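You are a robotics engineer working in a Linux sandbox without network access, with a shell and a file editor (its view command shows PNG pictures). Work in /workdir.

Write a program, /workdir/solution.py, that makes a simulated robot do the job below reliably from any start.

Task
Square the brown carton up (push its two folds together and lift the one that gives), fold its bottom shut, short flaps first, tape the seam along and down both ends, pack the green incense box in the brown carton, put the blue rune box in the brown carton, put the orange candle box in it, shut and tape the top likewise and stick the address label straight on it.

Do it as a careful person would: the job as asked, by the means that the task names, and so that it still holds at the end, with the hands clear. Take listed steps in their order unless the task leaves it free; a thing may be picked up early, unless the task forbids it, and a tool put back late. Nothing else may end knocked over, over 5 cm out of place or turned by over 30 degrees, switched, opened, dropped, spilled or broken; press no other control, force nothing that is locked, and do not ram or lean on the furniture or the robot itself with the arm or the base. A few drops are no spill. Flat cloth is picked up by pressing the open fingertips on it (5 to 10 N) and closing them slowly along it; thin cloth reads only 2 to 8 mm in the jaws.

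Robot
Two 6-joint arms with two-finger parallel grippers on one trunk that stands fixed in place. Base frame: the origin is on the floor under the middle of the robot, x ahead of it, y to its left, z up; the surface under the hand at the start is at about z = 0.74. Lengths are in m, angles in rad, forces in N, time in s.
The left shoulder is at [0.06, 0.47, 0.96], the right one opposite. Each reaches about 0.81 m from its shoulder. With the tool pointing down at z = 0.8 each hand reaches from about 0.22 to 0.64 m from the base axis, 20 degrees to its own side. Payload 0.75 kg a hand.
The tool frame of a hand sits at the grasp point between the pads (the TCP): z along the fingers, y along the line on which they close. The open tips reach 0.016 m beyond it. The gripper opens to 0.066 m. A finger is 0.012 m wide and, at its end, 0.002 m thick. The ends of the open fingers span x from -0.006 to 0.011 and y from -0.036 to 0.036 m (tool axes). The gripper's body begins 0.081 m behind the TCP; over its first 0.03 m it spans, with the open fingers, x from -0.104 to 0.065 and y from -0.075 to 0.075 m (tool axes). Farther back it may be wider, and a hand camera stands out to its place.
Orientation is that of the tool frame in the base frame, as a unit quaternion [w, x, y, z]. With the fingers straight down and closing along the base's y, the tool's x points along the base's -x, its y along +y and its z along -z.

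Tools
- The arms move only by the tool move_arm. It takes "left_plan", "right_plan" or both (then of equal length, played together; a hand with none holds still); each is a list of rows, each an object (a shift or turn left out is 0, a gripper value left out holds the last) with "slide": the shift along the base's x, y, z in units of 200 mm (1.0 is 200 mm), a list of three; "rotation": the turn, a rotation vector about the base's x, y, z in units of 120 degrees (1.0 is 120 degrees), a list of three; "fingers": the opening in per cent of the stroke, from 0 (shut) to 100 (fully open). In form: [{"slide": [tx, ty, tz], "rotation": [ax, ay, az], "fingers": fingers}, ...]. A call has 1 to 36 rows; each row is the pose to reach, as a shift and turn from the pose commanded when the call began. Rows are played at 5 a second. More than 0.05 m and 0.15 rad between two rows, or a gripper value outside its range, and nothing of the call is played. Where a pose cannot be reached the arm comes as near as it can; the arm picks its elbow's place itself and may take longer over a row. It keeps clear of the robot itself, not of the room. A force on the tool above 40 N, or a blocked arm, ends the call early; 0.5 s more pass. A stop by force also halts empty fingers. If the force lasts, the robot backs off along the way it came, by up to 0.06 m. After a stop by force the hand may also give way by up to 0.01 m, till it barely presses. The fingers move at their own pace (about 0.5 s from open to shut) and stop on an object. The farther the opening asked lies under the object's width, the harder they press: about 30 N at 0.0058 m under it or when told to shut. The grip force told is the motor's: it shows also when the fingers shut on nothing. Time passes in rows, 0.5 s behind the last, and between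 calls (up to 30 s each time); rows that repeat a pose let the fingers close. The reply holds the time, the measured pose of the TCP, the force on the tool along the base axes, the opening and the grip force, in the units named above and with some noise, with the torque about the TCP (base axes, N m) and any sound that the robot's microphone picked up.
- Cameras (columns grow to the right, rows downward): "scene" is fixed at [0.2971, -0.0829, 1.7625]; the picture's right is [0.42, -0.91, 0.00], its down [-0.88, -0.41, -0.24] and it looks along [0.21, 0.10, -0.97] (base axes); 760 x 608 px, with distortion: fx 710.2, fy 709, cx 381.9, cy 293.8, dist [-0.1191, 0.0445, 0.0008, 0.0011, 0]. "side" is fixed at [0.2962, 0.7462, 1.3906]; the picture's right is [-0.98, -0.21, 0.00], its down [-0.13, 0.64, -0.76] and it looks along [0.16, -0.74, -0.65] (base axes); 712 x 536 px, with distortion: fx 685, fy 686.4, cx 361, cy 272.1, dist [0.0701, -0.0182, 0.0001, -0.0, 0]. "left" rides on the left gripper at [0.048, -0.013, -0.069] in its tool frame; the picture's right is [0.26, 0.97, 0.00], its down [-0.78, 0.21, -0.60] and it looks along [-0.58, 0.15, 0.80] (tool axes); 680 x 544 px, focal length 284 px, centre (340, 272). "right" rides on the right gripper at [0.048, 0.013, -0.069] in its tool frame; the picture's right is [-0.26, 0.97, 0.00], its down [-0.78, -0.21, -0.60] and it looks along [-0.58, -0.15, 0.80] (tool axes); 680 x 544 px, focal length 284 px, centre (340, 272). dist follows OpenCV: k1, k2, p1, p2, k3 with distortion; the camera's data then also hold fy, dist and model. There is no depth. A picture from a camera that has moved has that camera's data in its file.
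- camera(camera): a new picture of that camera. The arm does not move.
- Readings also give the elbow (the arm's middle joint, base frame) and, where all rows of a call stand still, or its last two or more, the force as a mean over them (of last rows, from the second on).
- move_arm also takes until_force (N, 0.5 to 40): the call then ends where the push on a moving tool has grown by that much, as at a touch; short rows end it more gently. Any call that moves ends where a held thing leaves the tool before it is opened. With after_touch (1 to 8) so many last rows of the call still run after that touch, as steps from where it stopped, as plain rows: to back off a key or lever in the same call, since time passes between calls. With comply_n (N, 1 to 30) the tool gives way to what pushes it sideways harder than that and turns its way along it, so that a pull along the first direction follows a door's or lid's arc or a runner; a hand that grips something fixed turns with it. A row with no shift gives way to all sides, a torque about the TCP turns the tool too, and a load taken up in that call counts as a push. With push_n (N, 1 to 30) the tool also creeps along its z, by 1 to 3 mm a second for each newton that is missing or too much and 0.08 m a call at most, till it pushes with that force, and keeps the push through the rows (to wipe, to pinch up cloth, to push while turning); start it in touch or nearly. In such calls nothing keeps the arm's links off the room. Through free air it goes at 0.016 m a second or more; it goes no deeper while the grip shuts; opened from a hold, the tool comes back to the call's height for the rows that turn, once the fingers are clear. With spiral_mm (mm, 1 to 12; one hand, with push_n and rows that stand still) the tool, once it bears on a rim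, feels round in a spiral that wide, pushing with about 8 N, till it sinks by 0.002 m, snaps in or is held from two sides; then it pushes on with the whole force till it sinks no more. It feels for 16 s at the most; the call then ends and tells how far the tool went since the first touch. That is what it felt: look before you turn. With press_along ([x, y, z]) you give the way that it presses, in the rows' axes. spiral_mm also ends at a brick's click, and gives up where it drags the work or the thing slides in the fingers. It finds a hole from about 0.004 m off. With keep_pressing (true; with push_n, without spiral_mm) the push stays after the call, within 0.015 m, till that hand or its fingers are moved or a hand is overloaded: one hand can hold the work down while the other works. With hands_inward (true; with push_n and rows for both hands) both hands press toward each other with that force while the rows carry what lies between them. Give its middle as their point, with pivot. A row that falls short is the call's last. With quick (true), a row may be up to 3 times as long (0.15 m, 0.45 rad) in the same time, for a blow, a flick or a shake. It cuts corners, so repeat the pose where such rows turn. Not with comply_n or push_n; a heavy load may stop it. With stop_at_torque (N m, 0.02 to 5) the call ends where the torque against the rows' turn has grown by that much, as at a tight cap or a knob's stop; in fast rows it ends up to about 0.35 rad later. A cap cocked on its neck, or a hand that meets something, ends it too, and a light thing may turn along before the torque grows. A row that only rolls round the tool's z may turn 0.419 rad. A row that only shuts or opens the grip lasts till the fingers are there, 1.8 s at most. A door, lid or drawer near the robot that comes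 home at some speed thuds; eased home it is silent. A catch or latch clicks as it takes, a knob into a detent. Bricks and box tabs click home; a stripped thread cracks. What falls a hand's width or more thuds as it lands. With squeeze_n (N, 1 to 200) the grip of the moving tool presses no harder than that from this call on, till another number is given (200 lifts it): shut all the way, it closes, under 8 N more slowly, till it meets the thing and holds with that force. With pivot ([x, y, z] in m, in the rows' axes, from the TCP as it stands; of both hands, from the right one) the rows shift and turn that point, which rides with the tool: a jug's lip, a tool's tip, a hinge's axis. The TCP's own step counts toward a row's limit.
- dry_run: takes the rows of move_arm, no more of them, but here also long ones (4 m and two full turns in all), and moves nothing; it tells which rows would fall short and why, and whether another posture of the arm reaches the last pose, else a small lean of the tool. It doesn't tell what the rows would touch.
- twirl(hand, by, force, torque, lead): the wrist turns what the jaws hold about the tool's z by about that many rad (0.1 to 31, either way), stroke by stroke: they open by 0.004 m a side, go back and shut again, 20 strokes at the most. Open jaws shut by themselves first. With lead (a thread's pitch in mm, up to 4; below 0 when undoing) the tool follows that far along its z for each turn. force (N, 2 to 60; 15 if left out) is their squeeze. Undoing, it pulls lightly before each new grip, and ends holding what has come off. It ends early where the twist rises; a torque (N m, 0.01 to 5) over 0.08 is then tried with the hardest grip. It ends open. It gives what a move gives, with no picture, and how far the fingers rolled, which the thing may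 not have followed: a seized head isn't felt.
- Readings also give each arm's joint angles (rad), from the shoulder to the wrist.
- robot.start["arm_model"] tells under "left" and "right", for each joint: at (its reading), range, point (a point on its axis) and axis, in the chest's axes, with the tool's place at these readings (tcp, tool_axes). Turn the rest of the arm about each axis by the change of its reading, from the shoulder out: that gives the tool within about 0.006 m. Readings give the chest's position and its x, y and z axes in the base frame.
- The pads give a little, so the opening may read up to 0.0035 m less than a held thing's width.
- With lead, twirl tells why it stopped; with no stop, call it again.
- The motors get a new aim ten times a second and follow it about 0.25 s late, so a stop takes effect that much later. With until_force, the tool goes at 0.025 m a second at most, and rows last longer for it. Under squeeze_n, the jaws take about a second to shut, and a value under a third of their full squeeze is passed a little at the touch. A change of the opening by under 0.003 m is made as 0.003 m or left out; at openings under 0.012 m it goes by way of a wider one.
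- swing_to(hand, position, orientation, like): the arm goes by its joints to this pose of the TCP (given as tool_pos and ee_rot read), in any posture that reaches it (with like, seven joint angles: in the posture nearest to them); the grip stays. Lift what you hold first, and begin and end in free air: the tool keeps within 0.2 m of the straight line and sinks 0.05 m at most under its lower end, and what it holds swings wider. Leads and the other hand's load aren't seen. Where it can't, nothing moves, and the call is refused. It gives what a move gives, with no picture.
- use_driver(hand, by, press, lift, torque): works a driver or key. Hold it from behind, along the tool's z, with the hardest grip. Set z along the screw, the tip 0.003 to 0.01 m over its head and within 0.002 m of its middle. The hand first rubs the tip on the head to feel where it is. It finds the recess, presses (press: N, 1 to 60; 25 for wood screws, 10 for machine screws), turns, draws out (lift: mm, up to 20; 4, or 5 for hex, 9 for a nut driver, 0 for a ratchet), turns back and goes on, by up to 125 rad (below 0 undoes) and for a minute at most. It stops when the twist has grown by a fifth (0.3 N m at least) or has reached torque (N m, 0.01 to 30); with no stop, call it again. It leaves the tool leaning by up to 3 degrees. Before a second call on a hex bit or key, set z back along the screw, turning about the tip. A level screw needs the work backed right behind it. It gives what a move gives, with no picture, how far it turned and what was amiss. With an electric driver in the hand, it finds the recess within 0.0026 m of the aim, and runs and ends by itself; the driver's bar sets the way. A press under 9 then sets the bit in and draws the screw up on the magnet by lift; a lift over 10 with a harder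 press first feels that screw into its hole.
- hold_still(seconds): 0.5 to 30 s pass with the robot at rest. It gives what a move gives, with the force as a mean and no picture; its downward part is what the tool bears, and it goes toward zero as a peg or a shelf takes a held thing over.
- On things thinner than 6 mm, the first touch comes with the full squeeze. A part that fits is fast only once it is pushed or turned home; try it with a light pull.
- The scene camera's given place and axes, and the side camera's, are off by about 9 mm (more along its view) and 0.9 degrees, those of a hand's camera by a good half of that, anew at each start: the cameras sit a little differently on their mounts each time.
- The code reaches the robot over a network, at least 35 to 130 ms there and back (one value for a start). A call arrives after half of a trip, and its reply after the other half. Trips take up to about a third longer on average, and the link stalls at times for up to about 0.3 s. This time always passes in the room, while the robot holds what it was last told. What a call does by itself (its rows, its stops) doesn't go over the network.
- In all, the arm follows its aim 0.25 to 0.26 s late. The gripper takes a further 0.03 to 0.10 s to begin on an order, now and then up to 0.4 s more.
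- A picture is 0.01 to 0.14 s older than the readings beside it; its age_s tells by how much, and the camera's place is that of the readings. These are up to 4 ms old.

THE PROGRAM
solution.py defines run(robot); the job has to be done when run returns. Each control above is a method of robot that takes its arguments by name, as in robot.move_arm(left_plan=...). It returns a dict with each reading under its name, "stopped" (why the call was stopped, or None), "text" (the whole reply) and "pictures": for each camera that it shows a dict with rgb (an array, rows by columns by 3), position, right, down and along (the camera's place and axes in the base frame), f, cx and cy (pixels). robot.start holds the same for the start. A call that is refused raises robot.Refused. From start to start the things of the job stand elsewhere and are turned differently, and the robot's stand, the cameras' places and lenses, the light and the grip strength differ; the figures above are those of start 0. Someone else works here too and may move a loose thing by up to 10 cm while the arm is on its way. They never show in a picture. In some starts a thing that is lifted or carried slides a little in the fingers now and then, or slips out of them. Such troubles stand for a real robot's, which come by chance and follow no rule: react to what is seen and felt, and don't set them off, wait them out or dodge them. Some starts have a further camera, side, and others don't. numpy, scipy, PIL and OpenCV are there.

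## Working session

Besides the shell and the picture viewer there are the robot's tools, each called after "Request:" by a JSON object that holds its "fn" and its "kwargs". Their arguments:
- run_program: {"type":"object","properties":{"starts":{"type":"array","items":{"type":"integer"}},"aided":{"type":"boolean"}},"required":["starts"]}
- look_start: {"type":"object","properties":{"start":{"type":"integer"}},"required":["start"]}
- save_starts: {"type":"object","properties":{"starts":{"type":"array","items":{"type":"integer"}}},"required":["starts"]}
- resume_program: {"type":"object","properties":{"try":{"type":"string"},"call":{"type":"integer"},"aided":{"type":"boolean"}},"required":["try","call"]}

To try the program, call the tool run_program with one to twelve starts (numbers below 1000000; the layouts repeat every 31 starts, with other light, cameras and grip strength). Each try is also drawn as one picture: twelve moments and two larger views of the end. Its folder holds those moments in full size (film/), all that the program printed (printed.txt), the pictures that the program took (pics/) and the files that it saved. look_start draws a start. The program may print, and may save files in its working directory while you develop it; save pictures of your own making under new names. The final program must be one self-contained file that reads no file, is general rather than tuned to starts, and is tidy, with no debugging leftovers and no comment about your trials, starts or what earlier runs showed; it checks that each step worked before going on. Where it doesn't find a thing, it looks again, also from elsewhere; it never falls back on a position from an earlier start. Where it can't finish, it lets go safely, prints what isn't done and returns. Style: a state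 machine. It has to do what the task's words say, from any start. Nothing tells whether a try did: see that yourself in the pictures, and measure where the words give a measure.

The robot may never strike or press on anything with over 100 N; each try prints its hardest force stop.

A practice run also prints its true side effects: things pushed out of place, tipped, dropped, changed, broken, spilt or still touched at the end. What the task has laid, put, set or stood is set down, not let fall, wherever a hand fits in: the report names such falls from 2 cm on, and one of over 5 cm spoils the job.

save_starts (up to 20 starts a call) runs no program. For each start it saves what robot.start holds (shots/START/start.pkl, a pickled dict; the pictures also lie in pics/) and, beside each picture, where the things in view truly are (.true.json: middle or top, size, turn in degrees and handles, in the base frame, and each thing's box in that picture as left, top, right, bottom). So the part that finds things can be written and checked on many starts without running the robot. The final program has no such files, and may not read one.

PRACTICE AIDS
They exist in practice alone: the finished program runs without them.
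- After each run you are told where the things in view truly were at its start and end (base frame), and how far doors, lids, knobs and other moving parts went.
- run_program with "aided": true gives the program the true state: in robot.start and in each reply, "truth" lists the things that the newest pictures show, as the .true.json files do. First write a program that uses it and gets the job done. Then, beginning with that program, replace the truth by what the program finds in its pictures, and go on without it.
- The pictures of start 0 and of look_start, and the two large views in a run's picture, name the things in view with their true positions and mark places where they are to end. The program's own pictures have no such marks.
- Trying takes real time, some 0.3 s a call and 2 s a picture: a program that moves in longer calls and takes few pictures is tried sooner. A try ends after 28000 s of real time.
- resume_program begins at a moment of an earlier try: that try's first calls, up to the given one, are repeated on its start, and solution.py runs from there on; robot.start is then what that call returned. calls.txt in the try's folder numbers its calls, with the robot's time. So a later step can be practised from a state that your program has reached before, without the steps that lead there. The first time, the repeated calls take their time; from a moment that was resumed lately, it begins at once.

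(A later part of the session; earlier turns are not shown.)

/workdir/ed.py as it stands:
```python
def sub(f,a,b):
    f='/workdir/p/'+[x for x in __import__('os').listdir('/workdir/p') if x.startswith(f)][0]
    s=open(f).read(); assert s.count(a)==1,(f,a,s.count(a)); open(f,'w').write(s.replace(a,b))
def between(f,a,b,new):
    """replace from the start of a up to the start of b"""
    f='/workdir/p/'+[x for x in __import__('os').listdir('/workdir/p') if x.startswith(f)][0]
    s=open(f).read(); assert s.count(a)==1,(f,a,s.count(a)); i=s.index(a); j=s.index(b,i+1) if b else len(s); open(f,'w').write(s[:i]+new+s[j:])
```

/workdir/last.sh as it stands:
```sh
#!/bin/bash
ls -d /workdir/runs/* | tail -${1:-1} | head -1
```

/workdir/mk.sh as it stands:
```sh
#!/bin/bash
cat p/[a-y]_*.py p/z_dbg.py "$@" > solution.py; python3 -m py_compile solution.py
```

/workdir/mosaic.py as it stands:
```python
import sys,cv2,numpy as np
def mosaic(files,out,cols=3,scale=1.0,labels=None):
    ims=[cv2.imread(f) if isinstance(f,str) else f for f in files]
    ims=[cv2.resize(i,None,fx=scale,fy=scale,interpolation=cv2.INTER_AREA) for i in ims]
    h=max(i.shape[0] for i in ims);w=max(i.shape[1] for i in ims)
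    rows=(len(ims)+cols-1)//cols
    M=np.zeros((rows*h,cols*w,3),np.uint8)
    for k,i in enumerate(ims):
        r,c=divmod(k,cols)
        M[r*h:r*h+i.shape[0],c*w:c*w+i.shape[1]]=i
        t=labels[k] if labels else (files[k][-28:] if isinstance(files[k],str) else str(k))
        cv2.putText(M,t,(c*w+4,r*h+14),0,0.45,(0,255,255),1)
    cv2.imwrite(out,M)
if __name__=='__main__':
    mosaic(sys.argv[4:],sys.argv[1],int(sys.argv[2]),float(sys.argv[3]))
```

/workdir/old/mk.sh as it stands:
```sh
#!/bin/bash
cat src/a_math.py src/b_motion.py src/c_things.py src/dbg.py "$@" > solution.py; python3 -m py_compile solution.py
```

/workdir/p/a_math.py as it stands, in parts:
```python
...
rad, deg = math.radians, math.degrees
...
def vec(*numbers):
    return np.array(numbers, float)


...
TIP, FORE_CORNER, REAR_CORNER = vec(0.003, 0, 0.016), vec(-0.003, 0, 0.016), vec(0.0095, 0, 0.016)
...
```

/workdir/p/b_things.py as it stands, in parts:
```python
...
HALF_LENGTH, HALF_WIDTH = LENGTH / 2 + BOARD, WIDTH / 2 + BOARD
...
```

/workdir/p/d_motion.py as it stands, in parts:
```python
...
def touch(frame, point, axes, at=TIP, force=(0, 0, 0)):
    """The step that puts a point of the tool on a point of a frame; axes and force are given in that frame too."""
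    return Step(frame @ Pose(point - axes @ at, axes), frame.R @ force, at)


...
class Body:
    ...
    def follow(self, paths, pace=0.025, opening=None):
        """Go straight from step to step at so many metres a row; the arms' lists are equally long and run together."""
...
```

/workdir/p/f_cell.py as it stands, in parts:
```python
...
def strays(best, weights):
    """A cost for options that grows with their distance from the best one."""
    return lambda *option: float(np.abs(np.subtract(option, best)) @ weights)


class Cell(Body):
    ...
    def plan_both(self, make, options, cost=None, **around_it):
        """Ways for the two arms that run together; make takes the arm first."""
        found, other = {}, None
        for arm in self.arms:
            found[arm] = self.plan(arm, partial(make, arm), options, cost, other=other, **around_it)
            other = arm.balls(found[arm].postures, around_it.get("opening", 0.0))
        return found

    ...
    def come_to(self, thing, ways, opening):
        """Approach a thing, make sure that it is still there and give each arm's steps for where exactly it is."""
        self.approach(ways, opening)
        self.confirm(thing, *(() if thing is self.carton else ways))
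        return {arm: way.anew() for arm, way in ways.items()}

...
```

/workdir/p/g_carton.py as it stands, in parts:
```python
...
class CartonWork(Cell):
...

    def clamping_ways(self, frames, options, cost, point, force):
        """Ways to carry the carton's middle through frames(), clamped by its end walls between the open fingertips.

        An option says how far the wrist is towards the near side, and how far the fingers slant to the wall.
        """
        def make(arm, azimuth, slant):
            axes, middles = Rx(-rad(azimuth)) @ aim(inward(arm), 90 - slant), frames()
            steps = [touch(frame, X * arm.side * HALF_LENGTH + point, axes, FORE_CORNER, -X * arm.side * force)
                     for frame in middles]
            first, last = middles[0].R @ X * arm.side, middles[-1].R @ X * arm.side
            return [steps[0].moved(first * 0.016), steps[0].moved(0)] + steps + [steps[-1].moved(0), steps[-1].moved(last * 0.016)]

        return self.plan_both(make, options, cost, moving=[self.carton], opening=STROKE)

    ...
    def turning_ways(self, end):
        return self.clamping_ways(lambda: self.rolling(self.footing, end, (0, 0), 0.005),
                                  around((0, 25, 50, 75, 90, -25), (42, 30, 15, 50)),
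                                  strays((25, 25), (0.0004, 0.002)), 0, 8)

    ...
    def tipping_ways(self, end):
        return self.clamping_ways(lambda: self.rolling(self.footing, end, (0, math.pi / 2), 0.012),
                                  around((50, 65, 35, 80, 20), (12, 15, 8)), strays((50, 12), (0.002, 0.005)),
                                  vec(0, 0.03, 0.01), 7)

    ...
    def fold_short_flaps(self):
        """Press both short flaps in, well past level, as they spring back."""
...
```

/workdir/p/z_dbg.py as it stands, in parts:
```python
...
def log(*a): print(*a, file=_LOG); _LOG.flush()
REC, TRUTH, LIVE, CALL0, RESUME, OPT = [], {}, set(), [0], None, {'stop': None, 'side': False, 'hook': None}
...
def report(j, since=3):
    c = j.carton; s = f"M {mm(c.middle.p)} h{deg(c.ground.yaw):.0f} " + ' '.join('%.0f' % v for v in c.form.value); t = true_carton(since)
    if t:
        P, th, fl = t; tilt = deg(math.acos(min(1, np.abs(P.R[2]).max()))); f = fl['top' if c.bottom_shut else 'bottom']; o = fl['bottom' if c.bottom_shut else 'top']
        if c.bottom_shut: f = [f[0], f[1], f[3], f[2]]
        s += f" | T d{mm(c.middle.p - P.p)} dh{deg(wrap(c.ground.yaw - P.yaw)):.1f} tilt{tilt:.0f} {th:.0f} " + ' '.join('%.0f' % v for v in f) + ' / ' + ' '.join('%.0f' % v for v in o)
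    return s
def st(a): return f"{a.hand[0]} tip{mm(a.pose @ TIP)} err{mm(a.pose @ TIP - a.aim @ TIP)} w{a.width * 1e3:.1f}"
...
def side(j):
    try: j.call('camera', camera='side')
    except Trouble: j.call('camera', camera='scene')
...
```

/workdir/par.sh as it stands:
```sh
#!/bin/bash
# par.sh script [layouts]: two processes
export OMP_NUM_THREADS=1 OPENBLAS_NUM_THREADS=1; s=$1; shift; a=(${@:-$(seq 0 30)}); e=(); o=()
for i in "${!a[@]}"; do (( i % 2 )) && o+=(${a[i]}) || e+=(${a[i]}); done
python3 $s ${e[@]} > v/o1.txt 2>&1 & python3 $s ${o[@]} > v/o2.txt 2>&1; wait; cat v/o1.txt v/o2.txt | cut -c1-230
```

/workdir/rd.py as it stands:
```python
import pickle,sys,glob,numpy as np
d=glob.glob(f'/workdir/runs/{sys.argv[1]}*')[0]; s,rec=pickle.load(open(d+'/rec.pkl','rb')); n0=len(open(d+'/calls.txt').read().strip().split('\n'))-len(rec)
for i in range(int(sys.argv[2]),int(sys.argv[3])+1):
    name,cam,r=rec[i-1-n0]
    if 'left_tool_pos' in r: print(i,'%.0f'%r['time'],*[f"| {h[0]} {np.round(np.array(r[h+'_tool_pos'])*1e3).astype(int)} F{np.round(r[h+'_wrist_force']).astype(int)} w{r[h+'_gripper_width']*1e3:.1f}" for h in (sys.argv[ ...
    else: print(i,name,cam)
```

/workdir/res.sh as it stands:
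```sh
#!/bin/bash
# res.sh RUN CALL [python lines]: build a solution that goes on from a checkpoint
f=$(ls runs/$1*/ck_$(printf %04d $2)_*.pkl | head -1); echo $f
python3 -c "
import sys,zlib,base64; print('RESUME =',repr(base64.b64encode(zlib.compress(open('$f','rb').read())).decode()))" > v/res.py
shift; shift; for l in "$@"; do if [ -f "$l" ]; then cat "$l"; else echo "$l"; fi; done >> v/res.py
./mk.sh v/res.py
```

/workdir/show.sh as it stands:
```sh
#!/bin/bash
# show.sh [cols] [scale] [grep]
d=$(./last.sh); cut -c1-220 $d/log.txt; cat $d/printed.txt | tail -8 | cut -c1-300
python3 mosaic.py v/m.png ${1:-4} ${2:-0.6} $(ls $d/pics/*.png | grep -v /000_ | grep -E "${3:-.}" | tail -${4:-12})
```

```bash
cd /workdir && export OMP_NUM_THREADS=1 OPENBLAS_NUM_THREADS=1 && python3 - <<'EOF'
from ed import *
sub('g_','''    def clamping_ways(self, frames, options, cost, point, force):
        """Ways to carry the carton's middle through frames(), clamped by its end walls between the open fingertips.

        An option says how far the wrist is towards the near side, and how far the fingers slant to the wall.
        """
        def make(arm, azimuth, slant):''','''    def clamping_ways(self, frames, options, cost, across, force):
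        """Ways to carry the carton's middle through frames(), clamped by its end walls between the open fingertips.

        An option says how far the wrist is towards the near side, how far the fingers slant to the wall and how high they are.
        """
        def make(arm, azimuth, slant, height):''')
sub('g_','''            steps = [touch(frame, X * arm.side * HALF_LENGTH + point, axes, FORE_CORNER, -X * arm.side * force)
                     for frame in middles]''','''            point = vec(arm.side * HALF_LENGTH, across, min(height, 0.038 - 0.0345 * abs(math.sin(rad(azimuth)))))
            steps = [touch(frame, point, axes, FORE_CORNER, -X * arm.side * force) for frame in middles]''')
sub('g_','''(42, 30, 15, 50)),
                                  strays((25, 25), (0.0004, 0.002)), 0, 8)''','''(42, 30, 15, 50), (0, 0.03)),
                                  strays((25, 25, 0), (0.0004, 0.002, 1)), 0, 8)''')
sub('g_','''(12, 15, 8)), strays((50, 12), (0.002, 0.005)),
                                  vec(0, 0.03, 0.01), 7)''','''(12, 15, 8), (0.01,)), strays((50, 12, 0), (0.002, 0.005, 0)), 0.03, 7)''')
EOF
./par.sh off.py 12 13 21 30; echo "OPT['stop']=lambda j,s: j.visits[State.RECOVER]>2" > v/x.py; ./mk.sh v/x.py
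```

```text
12 DONE 28 63s set()
21 FAIL 27 LABEL the left arm has no way to do this ['finish:104', 'label:93', 'plan:48', 'plan:62']
   (40, 90) bend 1 ease -0.95 at 6.0/7 lo2 room -1000 at 0.0 
13 DONE 28 32s set()
30 DONE 28 34s set()
```

Request:
{"fn": "run_program", "kwargs": {"starts": [6,33,42], "aided": true}}

```text
start 6: the program ran to its end; ended at 251 s after 132 calls; force stops 0; side effects: none; picture: runs/068_start6/film.png
truly, at the start (base frame, m): brown carton middle [0.465, 0.035, 0.742], turned -90.0 degrees; green incense box middle [0.488, 0.293, 0.762], turned -78.0 degrees; brown carton inside top [0.42, 0.035, 0.818], turned -90.0 degrees; blue rune box middle [0.417, -0.432, 0.765], turned -78.0 degrees; orange candle box middle [0.508, -0.388, 0.774], turned -67.0 degrees; address label middle [0.622, 0.315, 0.824], turned -81.0 degrees; brown carton back bottom flap middle [0.376, -0.115, 0.751], turned to 0.0 degrees (shut 90.0, open 0.0); brown carton left bottom flap middle [0.38, 0.07, 0.748], turned to 0.0 degrees (shut 90.0, open 0.0); brown carton front bottom flap middle [0.376, 0.035, 0.742], turned to 0.0 degrees (shut 90.0, open 0.0); brown carton back wall middle [0.465, -0.115, 0.751], turned to 178.0 degrees (shut 90.0, open 0.0); brown carton left wall middle [0.465, 0.07, 0.748], turned to 2.0 degrees (shut 90.0, open 0.0); brown carton left top flap middle [0.55, 0.07, 0.748], turned to 0.0 degrees (shut 90.0, open 0.0); brown carton back top flap middle [0.554, -0.115, 0.751], turned to 0.0 degrees (shut 90.0, open 0.0); brown carton front top flap middle [0.554, 0.035, 0.742], turned to 0.0 degrees (shut 90.0, open 0.0); order board middle [0.587, 0.309, 0.744], turned -81.0 degrees
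truly, at the end (base frame, m): brown carton middle [0.387, -0.059, 0.866], turned -2.0 degrees; green incense box middle [0.488, 0.293, 0.762], turned -78.0 degrees; brown carton inside top [0.389, 0.017, 0.911], turned -2.0 degrees; blue rune box middle [0.417, -0.432, 0.765], turned -78.0 degrees; orange candle box middle [0.508, -0.388, 0.774], turned -67.0 degrees; address label middle [0.622, 0.315, 0.824], turned -81.0 degrees; brown carton back bottom flap middle [0.471, 0.068, 0.955], turned to 0.6 degrees (shut 90.0, open 0.0); brown carton front bottom flap middle [0.387, -0.059, 0.955], turned to 1.1 degrees (shut 90.0, open 0.0); brown carton left bottom flap middle [0.315, 0.01, 0.951], turned to -4.4 degrees (shut 90.0, open 0.0); brown carton back wall middle [0.471, 0.068, 0.866], turned to 122.5 degrees (shut 90.0, open 0.0); brown carton right bottom flap middle [0.542, -0.001, 0.951], turned to -3.0 degrees (shut 90.0, open 0.0); brown carton left wall middle [0.318, 0.009, 0.866], turned to 57.5 degrees (shut 90.0, open 0.0); brown carton right wall middle [0.541, 0.0, 0.866], turned to 57.5 degrees (shut 90.0, open 0.0); brown carton back top flap middle [0.471, 0.068, 0.778], turned to 0.9 degrees (shut 90.0, open 0.0); brown carton front top flap middle [0.387, -0.06, 0.778], turned to -0.4 degrees (shut 90.0, open 0.0); brown carton left top flap middle [0.318, 0.009, 0.782], turned to 0.0 degrees (shut 90.0, open 0.0)
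truly, parts that move: brown carton back bottom flap turns from 90 (shut) to 0 (open) degrees: 0 at the start, 0 to 0.6 on the way, 0.6 at the end; brown carton left bottom flap turns from 90 (shut) to 0 (open) degrees: 0 at the start, -22.2 to 1.8 on the way, -4.4 at the end; brown carton front bottom flap turns from 90 (shut) to 0 (open) degrees: 0 at the start, 0 to 1.1 on the way, 1.1 at the end; brown carton back wall turns from 90 (shut) to 0 (open) degrees: 178 at the start, 70.8 to 178 on the way, 122.5 at the end; brown carton left wall turns from 90 (shut) to 0 (open) degrees: 2 at the start, 2 to 109.2 on the way, 57.5 at the end; brown carton left top flap turns from 90 (shut) to 0 (open) degrees: 0 at the start, 0 to 0 on the way, 0 at the end; brown carton back top flap turns from 90 (shut) to 0 (open) degrees: 0 at the start, 0 to 0.9 on the way, 0.9 at the end; brown carton front top flap turns from 90 (shut) to 0 (open) degrees: 0 at the start, -0.5 to 1.4 on the way, -0.4 at the end
Trouble as I tried to fold the short flaps: the carton is not as expected
Trouble as I tried to let go and look again: the carton is not as expected
Trouble as I tried to let go and look again: the carton is not as expected

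start 33: the program ran to its end; ended at 254 s after 132 calls; force stops 0; side effects: none; picture: runs/068_start33/film.png
truly, at the start (base frame, m): brown carton middle [0.465, 0.085, 0.742], turned -90.0 degrees; green incense box middle [0.387, 0.382, 0.762], turned -86.0 degrees; brown carton inside top [0.42, 0.085, 0.818], turned -90.0 degrees; blue rune box middle [0.434, -0.542, 0.765], turned -16.0 degrees; orange candle box middle [0.438, -0.441, 0.774], turned -5.0 degrees; address label middle [0.522, 0.383, 0.824], turned -89.0 degrees; brown carton left bottom flap middle [0.38, 0.12, 0.748], turned to 0.0 degrees (shut 90.0, open 0.0); brown carton front bottom flap middle [0.376, 0.085, 0.742], turned to 0.0 degrees (shut 90.0, open 0.0); brown carton left wall middle [0.465, 0.12, 0.748], turned to 2.0 degrees (shut 90.0, open 0.0); brown carton back bottom flap middle [0.376, -0.065, 0.751], turned to 0.0 degrees (shut 90.0, open 0.0); brown carton left top flap middle [0.55, 0.12, 0.748], turned to 0.0 degrees (shut 90.0, open 0.0); brown carton back wall middle [0.465, -0.065, 0.751], turned to 178.0 degrees (shut 90.0, open 0.0); brown carton front top flap middle [0.554, 0.085, 0.742], turned to 0.0 degrees (shut 90.0, open 0.0); brown carton back top flap middle [0.554, -0.065, 0.751], turned to 0.0 degrees (shut 90.0, open 0.0); order board middle [0.487, 0.383, 0.744], turned -89.0 degrees; label feeder middle [0.548, 0.384, 0.786], turned -90.0 degrees
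truly, at the end (base frame, m): brown carton middle [0.43, -0.052, 0.866], turned -30.0 degrees; green incense box middle [0.387, 0.382, 0.762], turned -86.0 degrees; brown carton inside top [0.469, 0.014, 0.911], turned -30.0 degrees; blue rune box middle [0.434, -0.542, 0.765], turned -16.0 degrees; orange candle box middle [0.438, -0.441, 0.774], turned -5.0 degrees; address label middle [0.522, 0.383, 0.824], turned -89.0 degrees; brown carton front bottom flap middle [0.43, -0.051, 0.955], turned to 0.9 degrees (shut 90.0, open 0.0); brown carton left bottom flap middle [0.4, 0.045, 0.951], turned to -5.2 degrees (shut 90.0, open 0.0); brown carton right bottom flap middle [0.595, -0.076, 0.951], turned to -6.0 degrees (shut 90.0, open 0.0); brown carton left wall middle [0.402, 0.042, 0.866], turned to 58.2 degrees (shut 90.0, open 0.0); brown carton back bottom flap middle [0.565, 0.021, 0.955], turned to 0.0 degrees (shut 90.0, open 0.0); brown carton right wall middle [0.593, -0.073, 0.866], turned to 58.2 degrees (shut 90.0, open 0.0); brown carton front top flap middle [0.43, -0.052, 0.778], turned to -0.9 degrees (shut 90.0, open 0.0); brown carton back wall middle [0.565, 0.021, 0.866], turned to 121.8 degrees (shut 90.0, open 0.0); brown carton left top flap middle [0.402, 0.042, 0.782], turned to 0.0 degrees (shut 90.0, open 0.0); label feeder middle [0.548, 0.384, 0.786], turned -90.0 degrees
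truly, parts that move: brown carton left bottom flap turns from 90 (shut) to 0 (open) degrees: 0 at the start, -21.2 to 2.4 on the way, -5.2 at the end; brown carton front bottom flap turns from 90 (shut) to 0 (open) degrees: 0 at the start, 0 to 0.9 on the way, 0.9 at the end; brown carton left wall turns from 90 (shut) to 0 (open) degrees: 2 at the start, 2 to 109.8 on the way, 58.2 at the end; brown carton back bottom flap turns from 90 (shut) to 0 (open) degrees: 0 at the start, 0 to 0 on the way, 0 at the end; brown carton left top flap turns from 90 (shut) to 0 (open) degrees: 0 at the start, 0 to 0 on the way, 0 at the end; brown carton back wall turns from 90 (shut) to 0 (open) degrees: 178 at the start, 70.2 to 178 on the way, 121.8 at the end; brown carton front top flap turns from 90 (shut) to 0 (open) degrees: 0 at the start, -0.9 to 0.1 on the way, -0.9 at the end; brown carton back top flap turns from 90 (shut) to 0 (open) degrees: 0 at the start, 0 to 1.4 on the way, 1.4 at the end
Trouble as I tried to fold the short flaps: the carton is not as expected
Trouble as I tried to turn the carton: the right arm has no way to do this
Trouble as I tried to let go and look again: the carton is not as expected

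start 42: the program ran to its end; ended at 288 s after 166 calls; force stops 0; side effects: none; picture: runs/068_start42/film.png
truly, at the start (base frame, m): brown carton middle [0.492, 0.033, 0.742], turned -91.0 degrees; green incense box middle [0.415, 0.285, 0.762], turned -87.0 degrees; brown carton inside top [0.447, 0.034, 0.818], turned -91.0 degrees; blue rune box middle [0.485, -0.582, 0.765], turned 2.0 degrees; orange candle box middle [0.458, -0.484, 0.774], turned 13.0 degrees; address label middle [0.55, 0.285, 0.824], turned -90.0 degrees; brown carton left bottom flap middle [0.407, 0.07, 0.748], turned to 0.0 degrees (shut 90.0, open 0.0); brown carton front bottom flap middle [0.403, 0.035, 0.742], turned to 0.0 degrees (shut 90.0, open 0.0); brown carton left wall middle [0.492, 0.069, 0.748], turned to 2.0 degrees (shut 90.0, open 0.0); order board middle [0.515, 0.285, 0.744], turned -90.0 degrees; brown carton left top flap middle [0.577, 0.068, 0.748], turned to 0.0 degrees (shut 90.0, open 0.0); label feeder middle [0.576, 0.285, 0.786], turned -90.0 degrees; brown carton back bottom flap middle [0.401, -0.115, 0.751], turned to 0.0 degrees (shut 90.0, open 0.0); brown carton front top flap middle [0.58, 0.032, 0.742], turned to 0.0 degrees (shut 90.0, open 0.0); brown carton back wall middle [0.49, -0.116, 0.751], turned to 178.0 degrees (shut 90.0, open 0.0); brown carton back top flap middle [0.579, -0.118, 0.751], turned to 0.0 degrees (shut 90.0, open 0.0)
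truly, at the end (base frame, m): brown carton middle [0.448, -0.076, 0.866], turned -35.0 degrees; green incense box middle [0.415, 0.285, 0.762], turned -87.0 degrees; brown carton inside top [0.492, -0.013, 0.911], turned -35.0 degrees; blue rune box middle [0.485, -0.582, 0.765], turned 2.0 degrees; orange candle box middle [0.458, -0.484, 0.774], turned 13.0 degrees; address label middle [0.55, 0.285, 0.824], turned -90.0 degrees; brown carton left bottom flap middle [0.423, 0.028, 0.951], turned to -4.7 degrees (shut 90.0, open 0.0); brown carton front bottom flap middle [0.449, -0.075, 0.955], turned to 1.3 degrees (shut 90.0, open 0.0); brown carton right bottom flap middle [0.609, -0.108, 0.951], turned to -6.9 degrees (shut 90.0, open 0.0); brown carton left wall middle [0.424, 0.026, 0.866], turned to 62.6 degrees (shut 90.0, open 0.0); brown carton back bottom flap middle [0.583, -0.002, 0.955], turned to 0.1 degrees (shut 90.0, open 0.0); brown carton right wall middle [0.607, -0.103, 0.866], turned to 62.6 degrees (shut 90.0, open 0.0); brown carton back wall middle [0.583, -0.002, 0.866], turned to 117.4 degrees (shut 90.0, open 0.0); brown carton left top flap middle [0.424, 0.026, 0.782], turned to 0.0 degrees (shut 90.0, open 0.0); label feeder middle [0.576, 0.285, 0.786], turned -90.0 degrees; brown carton front top flap middle [0.448, -0.076, 0.778], turned to 0.1 degrees (shut 90.0, open 0.0)
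truly, parts that move: brown carton left bottom flap turns from 90 (shut) to 0 (open) degrees: 0 at the start, -23.8 to 0.4 on the way, -4.7 at the end; brown carton front bottom flap turns from 90 (shut) to 0 (open) degrees: 0 at the start, 0 to 1.3 on the way, 1.3 at the end; brown carton left wall turns from 90 (shut) to 0 (open) degrees: 2 at the start, 2 to 107.7 on the way, 62.6 at the end; brown carton left top flap turns from 90 (shut) to 0 (open) degrees: 0 at the start, 0 to 0 on the way, 0 at the end; brown carton back bottom flap turns from 90 (shut) to 0 (open) degrees: 0 at the start, 0 to 0.1 on the way, 0.1 at the end; brown carton front top flap turns from 90 (shut) to 0 (open) degrees: 0 at the start, 0 to 0.8 on the way, 0.1 at the end; brown carton back wall turns from 90 (shut) to 0 (open) degrees: 178 at the start, 72.3 to 178 on the way, 117.4 at the end; brown carton back top flap turns from 90 (shut) to 0 (open) degrees: 0 at the start, 0 to 0.8 on the way, 0.8 at the end
Trouble as I tried to square the carton: the carton has stayed flat
Trouble as I tried to fold the short flaps: the carton is not as expected
Trouble as I tried to let go and look again: the carton is not as expected
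```

```bash
cd /workdir; cat > sl.sh <<'EOF'
#!/bin/bash
# sl.sh [n]: the logs of the last n tries
for d in $(ls -d runs/*/ | sort | tail -${1:-1}); do echo "== $d"; cut -c1-${W:-200} $d/log.txt | grep -E "${G:-.}"; grep -v "^Trouble" $d/printed.txt | tail -4 | cut -c1-300; done
EOF
./sl.sh 3
```

```text
== runs/068_start33/
0 SURVEY M (467,10,818) h90 2 0 0 0 0 | T d(2,0,-0) dh-0.1 tilt0 2 0 -0 0 0 / 0 -0 0 0
   press gap (-2) l tip(468,205,743) err(1,2,1) w0.0 r tip(465,-175,750) err(-1,4,0) w0.0
   break gap (-2) l tip(469,193,743) err(2,2,0) w0.0 r tip(464,-157,832) err(-2,5,2) w0.0
50 SQUARE cf0.91 feel(0,1) w0.98 M (463,3,818) h90 78 0 0 0 0 | T d(1,2,-0) dh-0.4 tilt0 77 0 -0 0 0 / 0 -0 0 0
79 STAND cf0.84 w0.96 M (421,2,866) h90 87 -8 -8 0 0 | T d(2,1,-0) dh0.0 tilt0 88 -8 -9 1 0 / 0 -0 0 0
101 SHORT_FLAPS TROUBLE #114 the carton is not as expected ['fold_short_flaps', 'watch'] cf0.89 last0.34 M (474,13,866) h148 87 75 72 0 0 | T d(-30,19,-0) dh-1.6 tilt0 58 -5 -6 1 0 / 0 -0 -1 1
114 RECOVER w0.46 M (474,14,866) h149 87 75 61 1 14 | T d(-29,20,-0) dh-0.7 tilt0 58 -5 -6 1 0 / 0 -0 -1 1
123 TURN TROUBLE #123 the right arm has no way to do this ['clamping_ways', 'plan_both', 'plan'] last0.46 M (474,14,866) h149 87 75 61 1 14 | T d(-29,20,-0) dh-0.7 tilt0 58 -5 -6 1 0 / 0 -0 -1 1
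123 RECOVER TROUBLE #132 the carton is not as expected ['recover', 'watch'] last0.58 M (474,13,866) h149 87 74 -6 1 13 | T d(-29,18,0) dh-0.2 tilt0 58 -5 -6 1 0 / 0 -0 -1 1
calls 132 cpu 64
== runs/068_start42/
0 SURVEY M (491,-35,818) h90 2 0 0 0 0 | T d(0,6,-0) dh0.8 tilt0 2 0 -0 0 0 / 0 -0 0 0
50 LINE_UP cf0.93 w0.95 M (468,-51,818) h90 2 0 0 0 0 | T d(0,7,-0) dh0.6 tilt0 2 0 -0 0 0 / 0 -0 0 0
   press gap (-3) l tip(463,140,743) err(-1,-0,1) w0.0 r tip(465,-238,746) err(-5,3,-4) w0.0
   break gap (13) l tip(466,137,743) err(2,8,0) w0.0 r tip(469,-231,825) err(-1,-7,-6) w0.0
63 SQUARE TROUBLE #84 the carton has stayed flat ['square'] cf0.86 feel(1,1) last0.86 M (467,-50,818) h91 2 0 0 0 0 | T d(0,9,-2) dh1.1 tilt2 2 0 -0 0 0 / 0 -0 0 0
84 RECOVER w0.93 M (469,-52,818) h90 2 -4 5 17 -2 | T d(-0,6,-0) dh0.6 tilt0 2 0 -0 0 0 / 0 -0 0 0
   press gap (-3) l tip(468,139,743) err(1,-0,1) w0.0 r tip(469,-239,750) err(-2,3,-1) w0.0
   break gap (-3) l tip(466,128,743) err(-1,-0,1) w0.0 r tip(470,-222,832) err(-1,3,1) w0.0
91 SQUARE cf0.79 feel(0,1) w0.86 M (470,-65,818) h92 77 -4 5 17 -2 | T d(1,7,-0) dh0.6 tilt0 76 0 -0 0 0 / 0 -0 0 0
120 STAND cf0.69 w0.94 M (431,-1,866) h92 85 -6 -9 -0 -1 | T d(-1,7,-0) dh0.6 tilt0 84 -8 -10 1 0 / 0 -0 1 0
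142 SHORT_FLAPS TROUBLE #157 the carton is not as expected ['fold_short_flaps', 'watch'] cf0.89 last0.21 M (492,-26,866) h146 85 2 1 -0 -1 | T d(-27,6,0) dh1.5 tilt1 63 -5 -7 1 0 / 0 -1 0 1
157 RECOVER TROUBLE #166 the carton is not as expected ['recover', 'watch'] last0.40 M (497,-5,866) h145 85 18 -11 -1 13 | T d(-24,27,-0) dh0.2 tilt0 63 -5 -7 1 0 / 0 -1 0 1
calls 166 cpu 60
== runs/068_start6/
0 SURVEY M (464,-37,818) h90 2 0 0 0 0 | T d(-0,3,-0) dh-0.0 tilt0 2 0 -0 0 0 / 0 -0 0 0
   press gap (-0) l tip(465,157,745) err(1,4,1) w0.0 r tip(463,-224,747) err(-2,4,-1) w0.0
   break gap (2) l tip(466,146,745) err(2,4,0) w0.0 r tip(462,-209,827) err(-2,2,-1) w0.0
50 SQUARE cf0.90 feel(3,-1) w0.98 M (464,-49,818) h91 78 0 0 0 0 | T d(-0,3,-0) dh-0.1 tilt0 78 0 -0 0 0 / 0 -0 0 0
79 STAND cf0.81 w0.99 M (420,3,866) h89 88 -8 -9 1 -0 | T d(1,3,-0) dh0.1 tilt0 88 -8 -8 1 0 / 0 -0 1 0
100 SHORT_FLAPS TROUBLE #114 the carton is not as expected ['fold_short_flaps', 'watch'] cf0.96 last0.17 M (446,7,866) h169 88 72 19 1 -0 | T d(17,-9,-0) dh-9.0 tilt0 58 -4 -3 1 1 / 0 -1 -0 1
114 RECOVER TROUBLE #123 the carton is not as expected ['recover', 'watch'] last0.18 M (465,-6,866) h178 88 6 45 13 -0 | T d(36,-22,-0) dh-0.7 tilt0 58 -4 -3 1 1 / 0 -1 -0 1
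123 RECOVER TROUBLE #132 the carton is not as expected ['recover', 'watch'] last0.25 M (465,-6,866) h177 88 6 51 15 -1 | T d(36,-22,-0) dh-1.0 tilt0 58 -4 -3 1 1 / 0 -1 -0 1
calls 132 cpu 67
```

```bash
cd /workdir && cut -c1-240 ex/fl2.py; grep -l "short" ex/e*.py | tr '\n' ' '; python3 rd.py 068_start6 104 112 | cut -c1-200
```

```text
MID=vec(0.004,0,0.016)
def short2(b,U,ends,r=0.052):
    L,R=b.left,b.right; A=(L,R)
    def at(a,f,F=0.0):
        t=rad(f); s=a.side
        p=vec(s*(0.11-r*math.sin(t)+0.0035*math.cos(t)),0,-0.0033+r*math.cos(t)+0.0035*math.sin(t)); n=vec(-s*math.cos(t),0,-math.sin(t))
        lean=np.interp(f,[0,80,105,130,150],[45,45,38,26,10]); pt=vec(np.interp(f,[30,60],[-0.003,0.0095]),0,0.016)
        return at_pt(U@p,U.R@aim(180 if s>0 else 0,lean),pt),U.R@n*F,pt
    for a in A:
        q=branch(a,[at(a,-25)[0].moved(Z*0.05),at(a,0)[0],at(a,90)[0],at(a,140)[0]]); st_=b.joint_path(a,q); st_[0].opening=0; b.play({a:st_})
    b.go({a:at(a,-25)[0] for a in A}); b.settle(L,R); cam(b,'side','scene'); f0=-25; rest=-8
    for e in ends:
        pushes(b,{a:[at(a,f,np.interp(f-rest,[0,10,45],[0,2.5,7])) for f in np.linspace(f0,e,int((e-f0)/7)+2)[1:]] for a in A}); log('at',e,fl(b)); rep(b,''); cam(b,'side')
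        f0=e-60; rest=e-42
        pushes(b,{a:[at(a,f,0) for f in np.linspace(e,f0,8)[1:]] for a in A}); log('  rest',fl(b))
    b.go({a:[at(a,60)[0],at(a,60)[0].moved(Z*0.08+U.R@X*a.side*0.1)] for a in A}); cam(b,'side','scene'); true_carton(b)
def long2(b,U,ends,r=0.058,x=0.0):
    L,R=b.left,b.right; A=(L,R)
    def at(a,f,F=0.0):
        t=rad(f); s=-a.side
        p=vec(x+a.side*np.interp(f,[30,80],[0,0.015]),s*(0.075-r*math.sin(t)+0.0035*math.cos(t)),0.0008+r*math.cos(t)+0.0035*math.sin(t)); n=vec(0,-s*math.cos(t),-math.sin(t))
        Rt=aim(172,48) if a is L else aim(-22,48)
        return at_pt(U@p,U.R@Rt,MID),U.R@n*F,MID
    for a in A:
        q=branch(a,[at(a,-20)[0].moved(Z*0.035),at(a,0)[0],at(a,90)[0]]); st_=b.joint_path(a,q); st_[0].opening=0; b.play({a:st_})
    b.go({a:at(a,-20)[0] for a in A}); b.settle(L,R); cam(b,'side','scene'); f0=-20
    for e in ends:
        pushes(b,{a:[at(a,f,np.interp(f,[-5,5,90],[0,1.5,4])) for f in np.linspace(f0,e,int((e-f0)/6)+2)[1:]] for a in A}); log('at',e,fl(b)); rep(b,''); cam(b,'side')
        f0=e
        if e>30 and 'bb' in fl(b) and b.truth['brown carton back bottom flap']['now']<e-35: break
    pushes(b,{a:[at(a,f,0) for f in np.linspace(f0,min(f0-30,30),10)[1:]] for a in A}); log('  rest',fl(b))
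    b.go({a:a.aim.moved(Z*0.05+U.R@X*a.side*0.1) for a in A}); cam(b,'side','scene'); true_carton(b)
ex/e16.py ex/e20.py 104 199 | l [430 155 973] F[-6  4 -1] w0.0 | r [ 421 -150  973] F[-6 -2  0] w0.0
105 camera left
106 camera right
107 camera scene
108 208 | l [428  77 994] F[ 0 -1 -4] w0.0 | r [421 -73 992] F[ 0  0 -5] w0.0
109 208 | l [ 428   78 1005] F[ 0  0 -4] w0.0 | r [ 422  -73 1003] F[ 0  1 -5] w0.0
110 210 | l [ 348  215 1097] F[ 5 -4  2] w65.8 | r [ 421  -73 1005] F[ 1 -1 -3] w0.0
111 camera left
112 212 | l [ 347  216 1097] F[ 5 -3  2] w65.8 | r [ 344 -213 1095] F[6 3 2] w65.8
```

```bash
cd /workdir && cat > v/x.py <<'EOF'
def hook(j):
    def sweep(make, options, cost=None):
        ways=j.plan_both(make, options, cost, moving=[j.carton]); log({a.hand:w.option for a,w in ways.items()})
        paths = j.come_to(j.carton, ways, 0)
        for k in (1,2,3,4,5,6):
            j.follow({arm: steps[k:k+1] for arm, steps in paths.items()}, 0.01); side(j); log(k,st(j.left),st(j.right),j.left.force,report(j,0))
        raise Halt
    j.sweep=sweep; j.fold_short_flaps()
OPT['hook']=hook
EOF
./res.sh 068_start6 100 v/x.py
```

```text
runs/068_start6/ck_0100_SHORT_FLAPS.pkl
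```

Request:
{"fn": "resume_program", "kwargs": {"try": "runs/068_start6", "call": 100, "aided": true}}

```text
start 6: the program crashed; ended at 205 s after 19 calls; force stops 0; side effects: order carton back bottom is still touched; order carton front bottom is still touched; order carton left bottom is still touched; order carton right bottom is still touched; picture: runs/069_start6/film.png
truly, at the start (base frame, m): brown carton middle [0.465, 0.035, 0.742], turned -90.0 degrees; green incense box middle [0.488, 0.293, 0.762], turned -78.0 degrees; brown carton inside top [0.42, 0.035, 0.818], turned -90.0 degrees; blue rune box middle [0.417, -0.432, 0.765], turned -78.0 degrees; orange candle box middle [0.508, -0.388, 0.774], turned -67.0 degrees; address label middle [0.622, 0.315, 0.824], turned -81.0 degrees; brown carton back bottom flap middle [0.376, -0.115, 0.751], turned to 0.0 degrees (shut 90.0, open 0.0); brown carton left bottom flap middle [0.38, 0.07, 0.748], turned to 0.0 degrees (shut 90.0, open 0.0); brown carton front bottom flap middle [0.376, 0.035, 0.742], turned to 0.0 degrees (shut 90.0, open 0.0); brown carton back wall middle [0.465, -0.115, 0.751], turned to 178.0 degrees (shut 90.0, open 0.0); brown carton left wall middle [0.465, 0.07, 0.748], turned to 2.0 degrees (shut 90.0, open 0.0); brown carton left top flap middle [0.55, 0.07, 0.748], turned to 0.0 degrees (shut 90.0, open 0.0); brown carton back top flap middle [0.554, -0.115, 0.751], turned to 0.0 degrees (shut 90.0, open 0.0); brown carton front top flap middle [0.554, 0.035, 0.742], turned to 0.0 degrees (shut 90.0, open 0.0); order board middle [0.587, 0.309, 0.744], turned -81.0 degrees
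truly, at the end (base frame, m): brown carton middle [0.333, 0.016, 0.866], turned -47.0 degrees; green incense box middle [0.488, 0.293, 0.762], turned -78.0 degrees; brown carton inside top [0.389, 0.068, 0.911], turned -47.0 degrees; blue rune box middle [0.417, -0.432, 0.765], turned -78.0 degrees; orange candle box middle [0.508, -0.388, 0.774], turned -67.0 degrees; address label middle [0.622, 0.315, 0.824], turned -81.0 degrees; brown carton right bottom flap middle [0.481, -0.083, 0.951], turned to -0.4 degrees (shut 90.0, open 0.0); brown carton left bottom flap middle [0.333, 0.083, 0.951], turned to -1.6 degrees (shut 90.0, open 0.0); brown carton back bottom flap middle [0.481, -0.017, 0.955], turned to 0.0 degrees (shut 90.0, open 0.0); brown carton front bottom flap middle [0.333, 0.016, 0.955], turned to 1.1 degrees (shut 90.0, open 0.0); brown carton left wall middle [0.333, 0.082, 0.866], turned to 33.6 degrees (shut 90.0, open 0.0); brown carton right wall middle [0.482, -0.083, 0.866], turned to 33.6 degrees (shut 90.0, open 0.0); brown carton back wall middle [0.481, -0.017, 0.866], turned to 146.4 degrees (shut 90.0, open 0.0); brown carton left top flap middle [0.333, 0.082, 0.782], turned to 0.0 degrees (shut 90.0, open 0.0); brown carton right top flap middle [0.481, -0.083, 0.782], turned to -0.0 degrees (shut 90.0, open 0.0); brown carton front top flap middle [0.333, 0.016, 0.778], turned to 0.4 degrees (shut 90.0, open 0.0)
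truly, parts that move: brown carton back bottom flap turns from 90 (shut) to 0 (open) degrees: 0 at the start, 0 to 0 on the way, 0 at the end; brown carton left bottom flap turns from 90 (shut) to 0 (open) degrees: 0 at the start, -22.2 to 1.8 on the way, -1.6 at the end; brown carton front bottom flap turns from 90 (shut) to 0 (open) degrees: 0 at the start, 0 to 1.1 on the way, 1.1 at the end; brown carton back wall turns from 90 (shut) to 0 (open) degrees: 178 at the start, 70.8 to 178 on the way, 146.4 at the end; brown carton left wall turns from 90 (shut) to 0 (open) degrees: 2 at the start, 2 to 109.2 on the way, 33.6 at the end; brown carton left top flap turns from 90 (shut) to 0 (open) degrees: 0 at the start, 0 to 0 on the way, 0 at the end; brown carton back top flap turns from 90 (shut) to 0 (open) degrees: 0 at the start, 0 to 0 on the way, 0 at the end; brown carton front top flap turns from 90 (shut) to 0 (open) degrees: 0 at the start, 0 to 2.4 on the way, 0.4 at the end
Traceback (most recent call last):
  File "solution.py", line 2293, in run
    finally: checkpoint(j, 'END'); pickle.dump(({k: v for k, v in robot.start.items() if k not in ('pictures', 'text')}, REC), open('rec.pkl', 'wb')); log('calls', ncall(), 'cpu %.0f' % time.process_time())
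             ~~~~~~~~~~^^^^^^^^^^
  File "solution.py", line 2267, in checkpoint
    with open('ck_%04d_%s.pkl' % (ncall(), name), 'wb') as f: p = _P(f, 4); p.robot = j.robot; p.dump((ncall(), j.__dict__, TRUTH, SEEN))
                                                                                               ~~~~~~^^^^^^^^^^^^^^^^^^^^^^^^^^^^^^^^^^^^
AttributeError: Can't get local object 'hook.<locals>.sweep'
```

```bash
cd /workdir && rm -f v/m.png; ./show.sh 3 0.7 side 6
```

```text
{'left': (0,), 'right': (0,)}
1 l tip(421,134,959) err(-0,-0,0) w0.0 r tip(418,-130,959) err(1,0,-0) w0.0 [0. 0. 0.] M (419,2,866) h89 88 -8 -9 1 -0 | T d(0,2,-0) dh-0.0 tilt0 88 -8 -8 1 0 / 0 -0 1 0
2 l tip(421,124,962) err(1,-0,1) w0.0 r tip(417,-119,960) err(-0,1,-1) w0.0 [-0.0271 -2.0488  0.1152] M (419,2,866) h89 88 -8 -9 1 -0 | T d(-0,2,-0) dh-0.7 tilt0 87 -3 -3 1 0 / 0 -0 1 0
3 l tip(415,104,963) err(-5,-9,2) w0.0 r tip(410,-100,961) err(-8,9,-0) w0.0 [-0.0704 -5.32   -0.7807] M (419,2,866) h89 88 -8 -9 1 -0 | T d(-8,-1,0) dh-22.8 tilt0 59 1 2 1 0 / 0 -0 1 0
4 l tip(411,91,959) err(-10,-12,0) w0.0 r tip(406,-88,956) err(-12,11,-3) w0.0 [-0.0966 -7.2921 -2.6418] M (419,2,866) h89 88 -8 -9 1 -0 | T d(-14,-6,0) dh-32.2 tilt0 47 0 2 1 0 / 0 -0 1 0
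5 l tip(409,80,952) err(-11,-13,-3) w0.0 r tip(406,-76,951) err(-12,13,-4) w0.0 [-0.1144 -8.6433 -5.2926] M (419,2,866) h89 88 -8 -9 1 -0 | T d(-15,-12,0) dh-38.8 tilt0 39 -0 0 1 0 / 0 -0 1 0
6 l tip(407,69,947) err(-13,-11,-6) w0.0 r tip(406,-66,945) err(-12,11,-9) w0.0 [-0.1084 -8.1846 -7.6446] M (419,2,866) h89 88 -8 -9 1 -0 | T d(-13,-20,-0) dh-43.5 tilt0 34 -2 -0 1 0 / 0 -0 0 0
  File "solution.py", line 2293, in run
    finally: checkpoint(j, 'END'); pickle.dump(({k: v for k, v in robot.start.items() if k not in ('pictures', 'text')}, REC), open('rec.pkl', 'wb')); log('calls', ncall(), 'cpu %.0f' % time.process_time())
             ~~~~~~~~~~^^^^^^^^^^
  File "solution.py", line 2267, in checkpoint
    with open('ck_%04d_%s.pkl' % (ncall(), name), 'wb') as f: p = _P(f, 4); p.robot = j.robot; p.dump((ncall(), j.__dict__, TRUTH, SEEN))
                                                                                               ~~~~~~^^^^^^^^^^^^^^^^^^^^^^^^^^^^^^^^^^^^
AttributeError: Can't get local object 'hook.<locals>.sweep'
```

View /workdir/v/m.png

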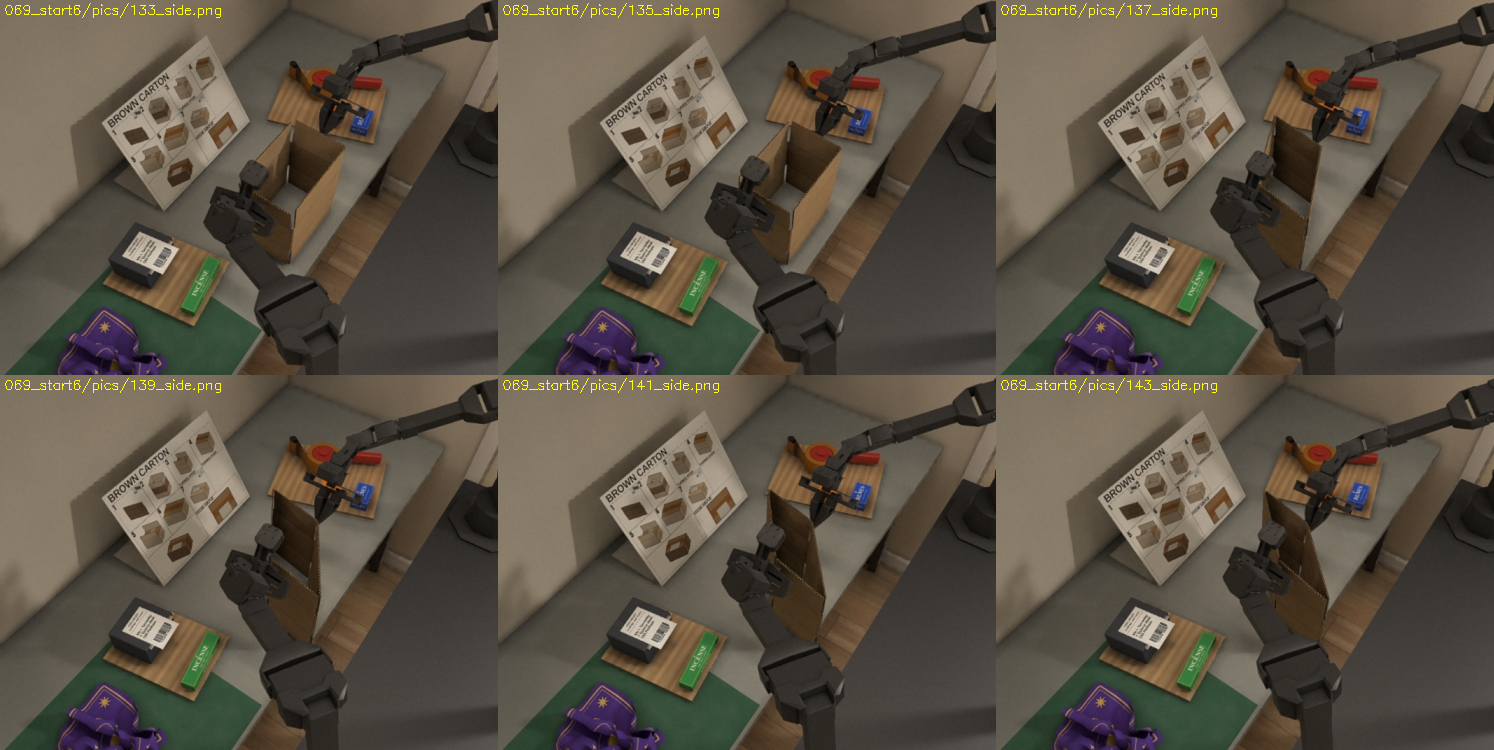

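```bash
cd /workdir && cut -c1-250 ex/e16.py; echo; cut -c1-250 ex/e20.py; for d in runs/01[0-9]* runs/02[0-9]*; do f=$d/log.txt; [ -f $f ] || f=$d/printed.txt; if grep -q "  rest" $f; then echo == $d; head -14 $f | cut -c1-190; fi; done | head -60
```

```text
def run(robot):
    b=begin(robot); L,R=b.left,b.right
    cam(b,'side','scene'); U=upframe(true_carton(b))
    short_flaps(b,U,(60,90,105,118,130))
    save(b)

def run(robot):
    b=begin(robot); L,R=b.left,b.right
    cam(b,'side','scene'); U=upframe(true_carton(b))
    short2(b,U,(100,112,124,136))
    save(b)
```

```bash
cd /workdir && grep -l "  rest" runs/*/log.txt runs/*/printed.txt 2>/dev/null | tr '\n' ' '; for f in $(grep -l "  rest" runs/*/log.txt runs/*/printed.txt 2>/dev/null | head -4); do echo "== $f"; head -7 $f | cut -c1-210; done; cut -c1-230 ex/fl.py | head -40; cut -c1-230 ex/e15.py
```

```text
runs/031_start6/log.txt runs/033_start6/log.txt runs/037_start6/log.txt runs/038_start6/log.txt == runs/031_start6/log.txt
#4 TC [429.   0. 866.] head 91.9 z [-0.  0. -1.] skew 87.4 rms 0.6 lb=-8 rb=-8
left branch slack 0.69 err 0.0000 [ 26.  10.  96.  47.  59. -81.] [ 42.  31.  79.  22.  55. -57.]
right branch slack 0.66 err 0.0000 [ 25.  14.  91.  47.  63. -84.] [ 41.  32.  76.  23.  57. -61.]
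at 60 lb=52 rb=52 skew 87.3
 l tip=[435  74 944] err=[ 8.7 11.  -0.6] rot=[ 0.4 -0.   1.4] F=[-8. 12. -0.] w=0.0
    r tip=[443 -76 944] err=[ 11.8 -13.5  -0.4] rot=[-0.6 -0.4 -1.3] F=[ -7. -10.  -0.] w=0.0
    #10 C=[0.352, 0.001, 0.866] yaw -88.0 tilt 90 lbf=52 lw=87 rbf=51 rw=87 
== runs/033_start6/log.txt
#4 TC [422.   2. 866.] head 93.3 z [ 0. -0. -1.] skew 87.0 rms 1.3 lb=53 rb=53
left branch slack 0.52 err 0.0001 [ 34.  40.  47.  38.  67. -59.] [ 40.  30.  82.  48.  44. -75.]
right branch slack 0.82 err 0.0001 [ 65.   8.  98. -28.  35.  40.] [ 46.  23.  95.  44.  28. -60.]
at 20 bb=4 fb=4 lb=53 rb=53 skew 89.9
 l tip=[506  36 979] err=[26.4 21.7  5.5] rot=[-0.2 -1.8  2.8] F=[19. -3.  2.] w=0.0
    r tip=[344  -2 972] err=[-20.6   9.6  -1.1] rot=[-0.3  0.7  2. ] F=[-13.  -9.   2.] w=0.0
    #10 C=[0.347, -0.003, 0.866] yaw -80.0 tilt 90 bbf=4 fbf=4 lbf=52 lw=89 rbf=53 rw=89 
== runs/037_start6/log.txt
#4 TC [429.   0. 866.] head 91.9 z [-0.  0. -1.] skew 87.4 rms 0.6 lb=-8 rb=-8
left branch slack 0.65 err 0.0001 [ 27.  10.  96.  47.  58. -82.] [ 43.  33.  76.  15.  59. -51.]
right branch slack 0.63 err 0.0001 [ 26.  14.  91.  47.  63. -84.] [ 42.  34.  73.  16.  61. -56.]
at 100 fb=-2 lb=102 rb=104 skew 87.4
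 l tip=[429  59 908] err=[ 2.   5.8 -4.8] rot=[0.7 0.1 0.1] F=[-5.  5.  4.] w=0.0
    r tip=[431 -56 907] err=[ 0.5 -3.2 -5.8] rot=[-0.8  0.1  0.1] F=[-6. -4.  4.] w=0.0
    #13 C=[0.355, 0.002, 0.866] yaw -87.0 tilt 90 fbf=-1 lbf=102 lw=87 rbf=104 rw=87 
== runs/038_start6/log.txt
#4 TC [428.   1. 866.] head 93.2 z [ 0.  0. -1.] skew 87.3 rms 1.6 lb=72 rb=74
left branch slack 0.31 err 0.0001 [ 33.  52.  27.  42.  78. -63.] [ 37.  34.  78.  53.  53. -86.]
right branch slack 0.84 err 0.0001 [ 55.   8. 101.  27.  27. -35.] [ 45.  22.  97.  52.  24. -67.]
at 10 bb=9 fb=8 lb=72 rb=74 skew 89.8
 l tip=[509  14 977] err=[13.1  9.6  1.1] rot=[-0.  -0.7  1.3] F=[19. -7.  2.] w=0.0
    r tip=[354   1 975] err=[-5.6  2.7 -1.6] rot=[0.2 0.7 0.7] F=[-13.  -9.   1.] w=0.0
    #12 C=[0.352, 0.003, 0.866] yaw -87.0 tilt 90 bbf=9 fbf=8 lbf=72 lw=89 rbf=73 rw=89 
def upframe(c):
    """frame at the top of the walls, z up, x along the seam toward the left"""
    x=c.pose.R[:,0]; x=x if x@vec(-0.5,1,0)>0 else -x
    return flat_pose(c.pose.p[0],c.pose.p[1],math.atan2(x[1],x[0]),c.pose.p[2]+0.0505)
def fl(b):
    return ' '.join(f"{''.join(w[0] for w in n.split()[2:4])}={b.truth[n]['now']:.0f}" for n in sorted(b.live) if n.endswith('flap') and abs(b.truth[n]['now'])>1.5)+f' skew {ang(b):.1f}'
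def short_flaps(b,U,ends,r=0.055):
    L,R=b.left,b.right; A=(L,R)
    def at(a,f,off=0.0):
        t=rad(f); s=a.side
        p=vec(s*(0.11-r*math.sin(t)+(0.0035+off)*math.cos(t)),0,-0.0033+r*math.cos(t)+(0.0035+off)*math.sin(t))
        return at_pt(U@p,U.R@aim(180 if s>0 else 0,np.interp(f,[0,60,110],[45,35,25])),vec(np.interp(f,[30,70],[-0.003,0.006]),0,0.016))
    for a in A:
        q=branch(a,[at(a,-25).moved(Z*0.05),at(a,0),at(a,90),at(a,120)]); st_=b.joint_path(a,q); st_[0].opening=0; b.play({a:st_})
    b.go({a:at(a,-25) for a in A}); cam(b,'side','scene'); f0=-25
    for e in ends:
        b.trace({a:[at(a,f) for f in np.linspace(f0,e,int((e-f0)/7)+2)[1:]] for a in A}); log('at',e,fl(b)); rep(b,''); cam(b,'side')
        f0=e-50
        b.trace({a:[at(a,f) for f in np.linspace(e,f0,8)[1:]] for a in A}); log('  rest',fl(b))
    b.go({a:at(a,0).moved(Z*0.05+U.R@X*a.side*0.05) for a in A}); cam(b,'side','scene'); true_carton(b)
def run(robot):
    b=begin(robot); L,R=b.left,b.right
    cam(b,'side','scene'); c=true_carton(b)
    K0=flat_pose(c.pose.p[0],c.pose.p[1],c.pose.yaw-rad(90),0.8185)
    K1=Pose((0.43,0,0.74+0.1265),Ry(rad(90)))
    stand(b,K0,K1)
    save(b)
```

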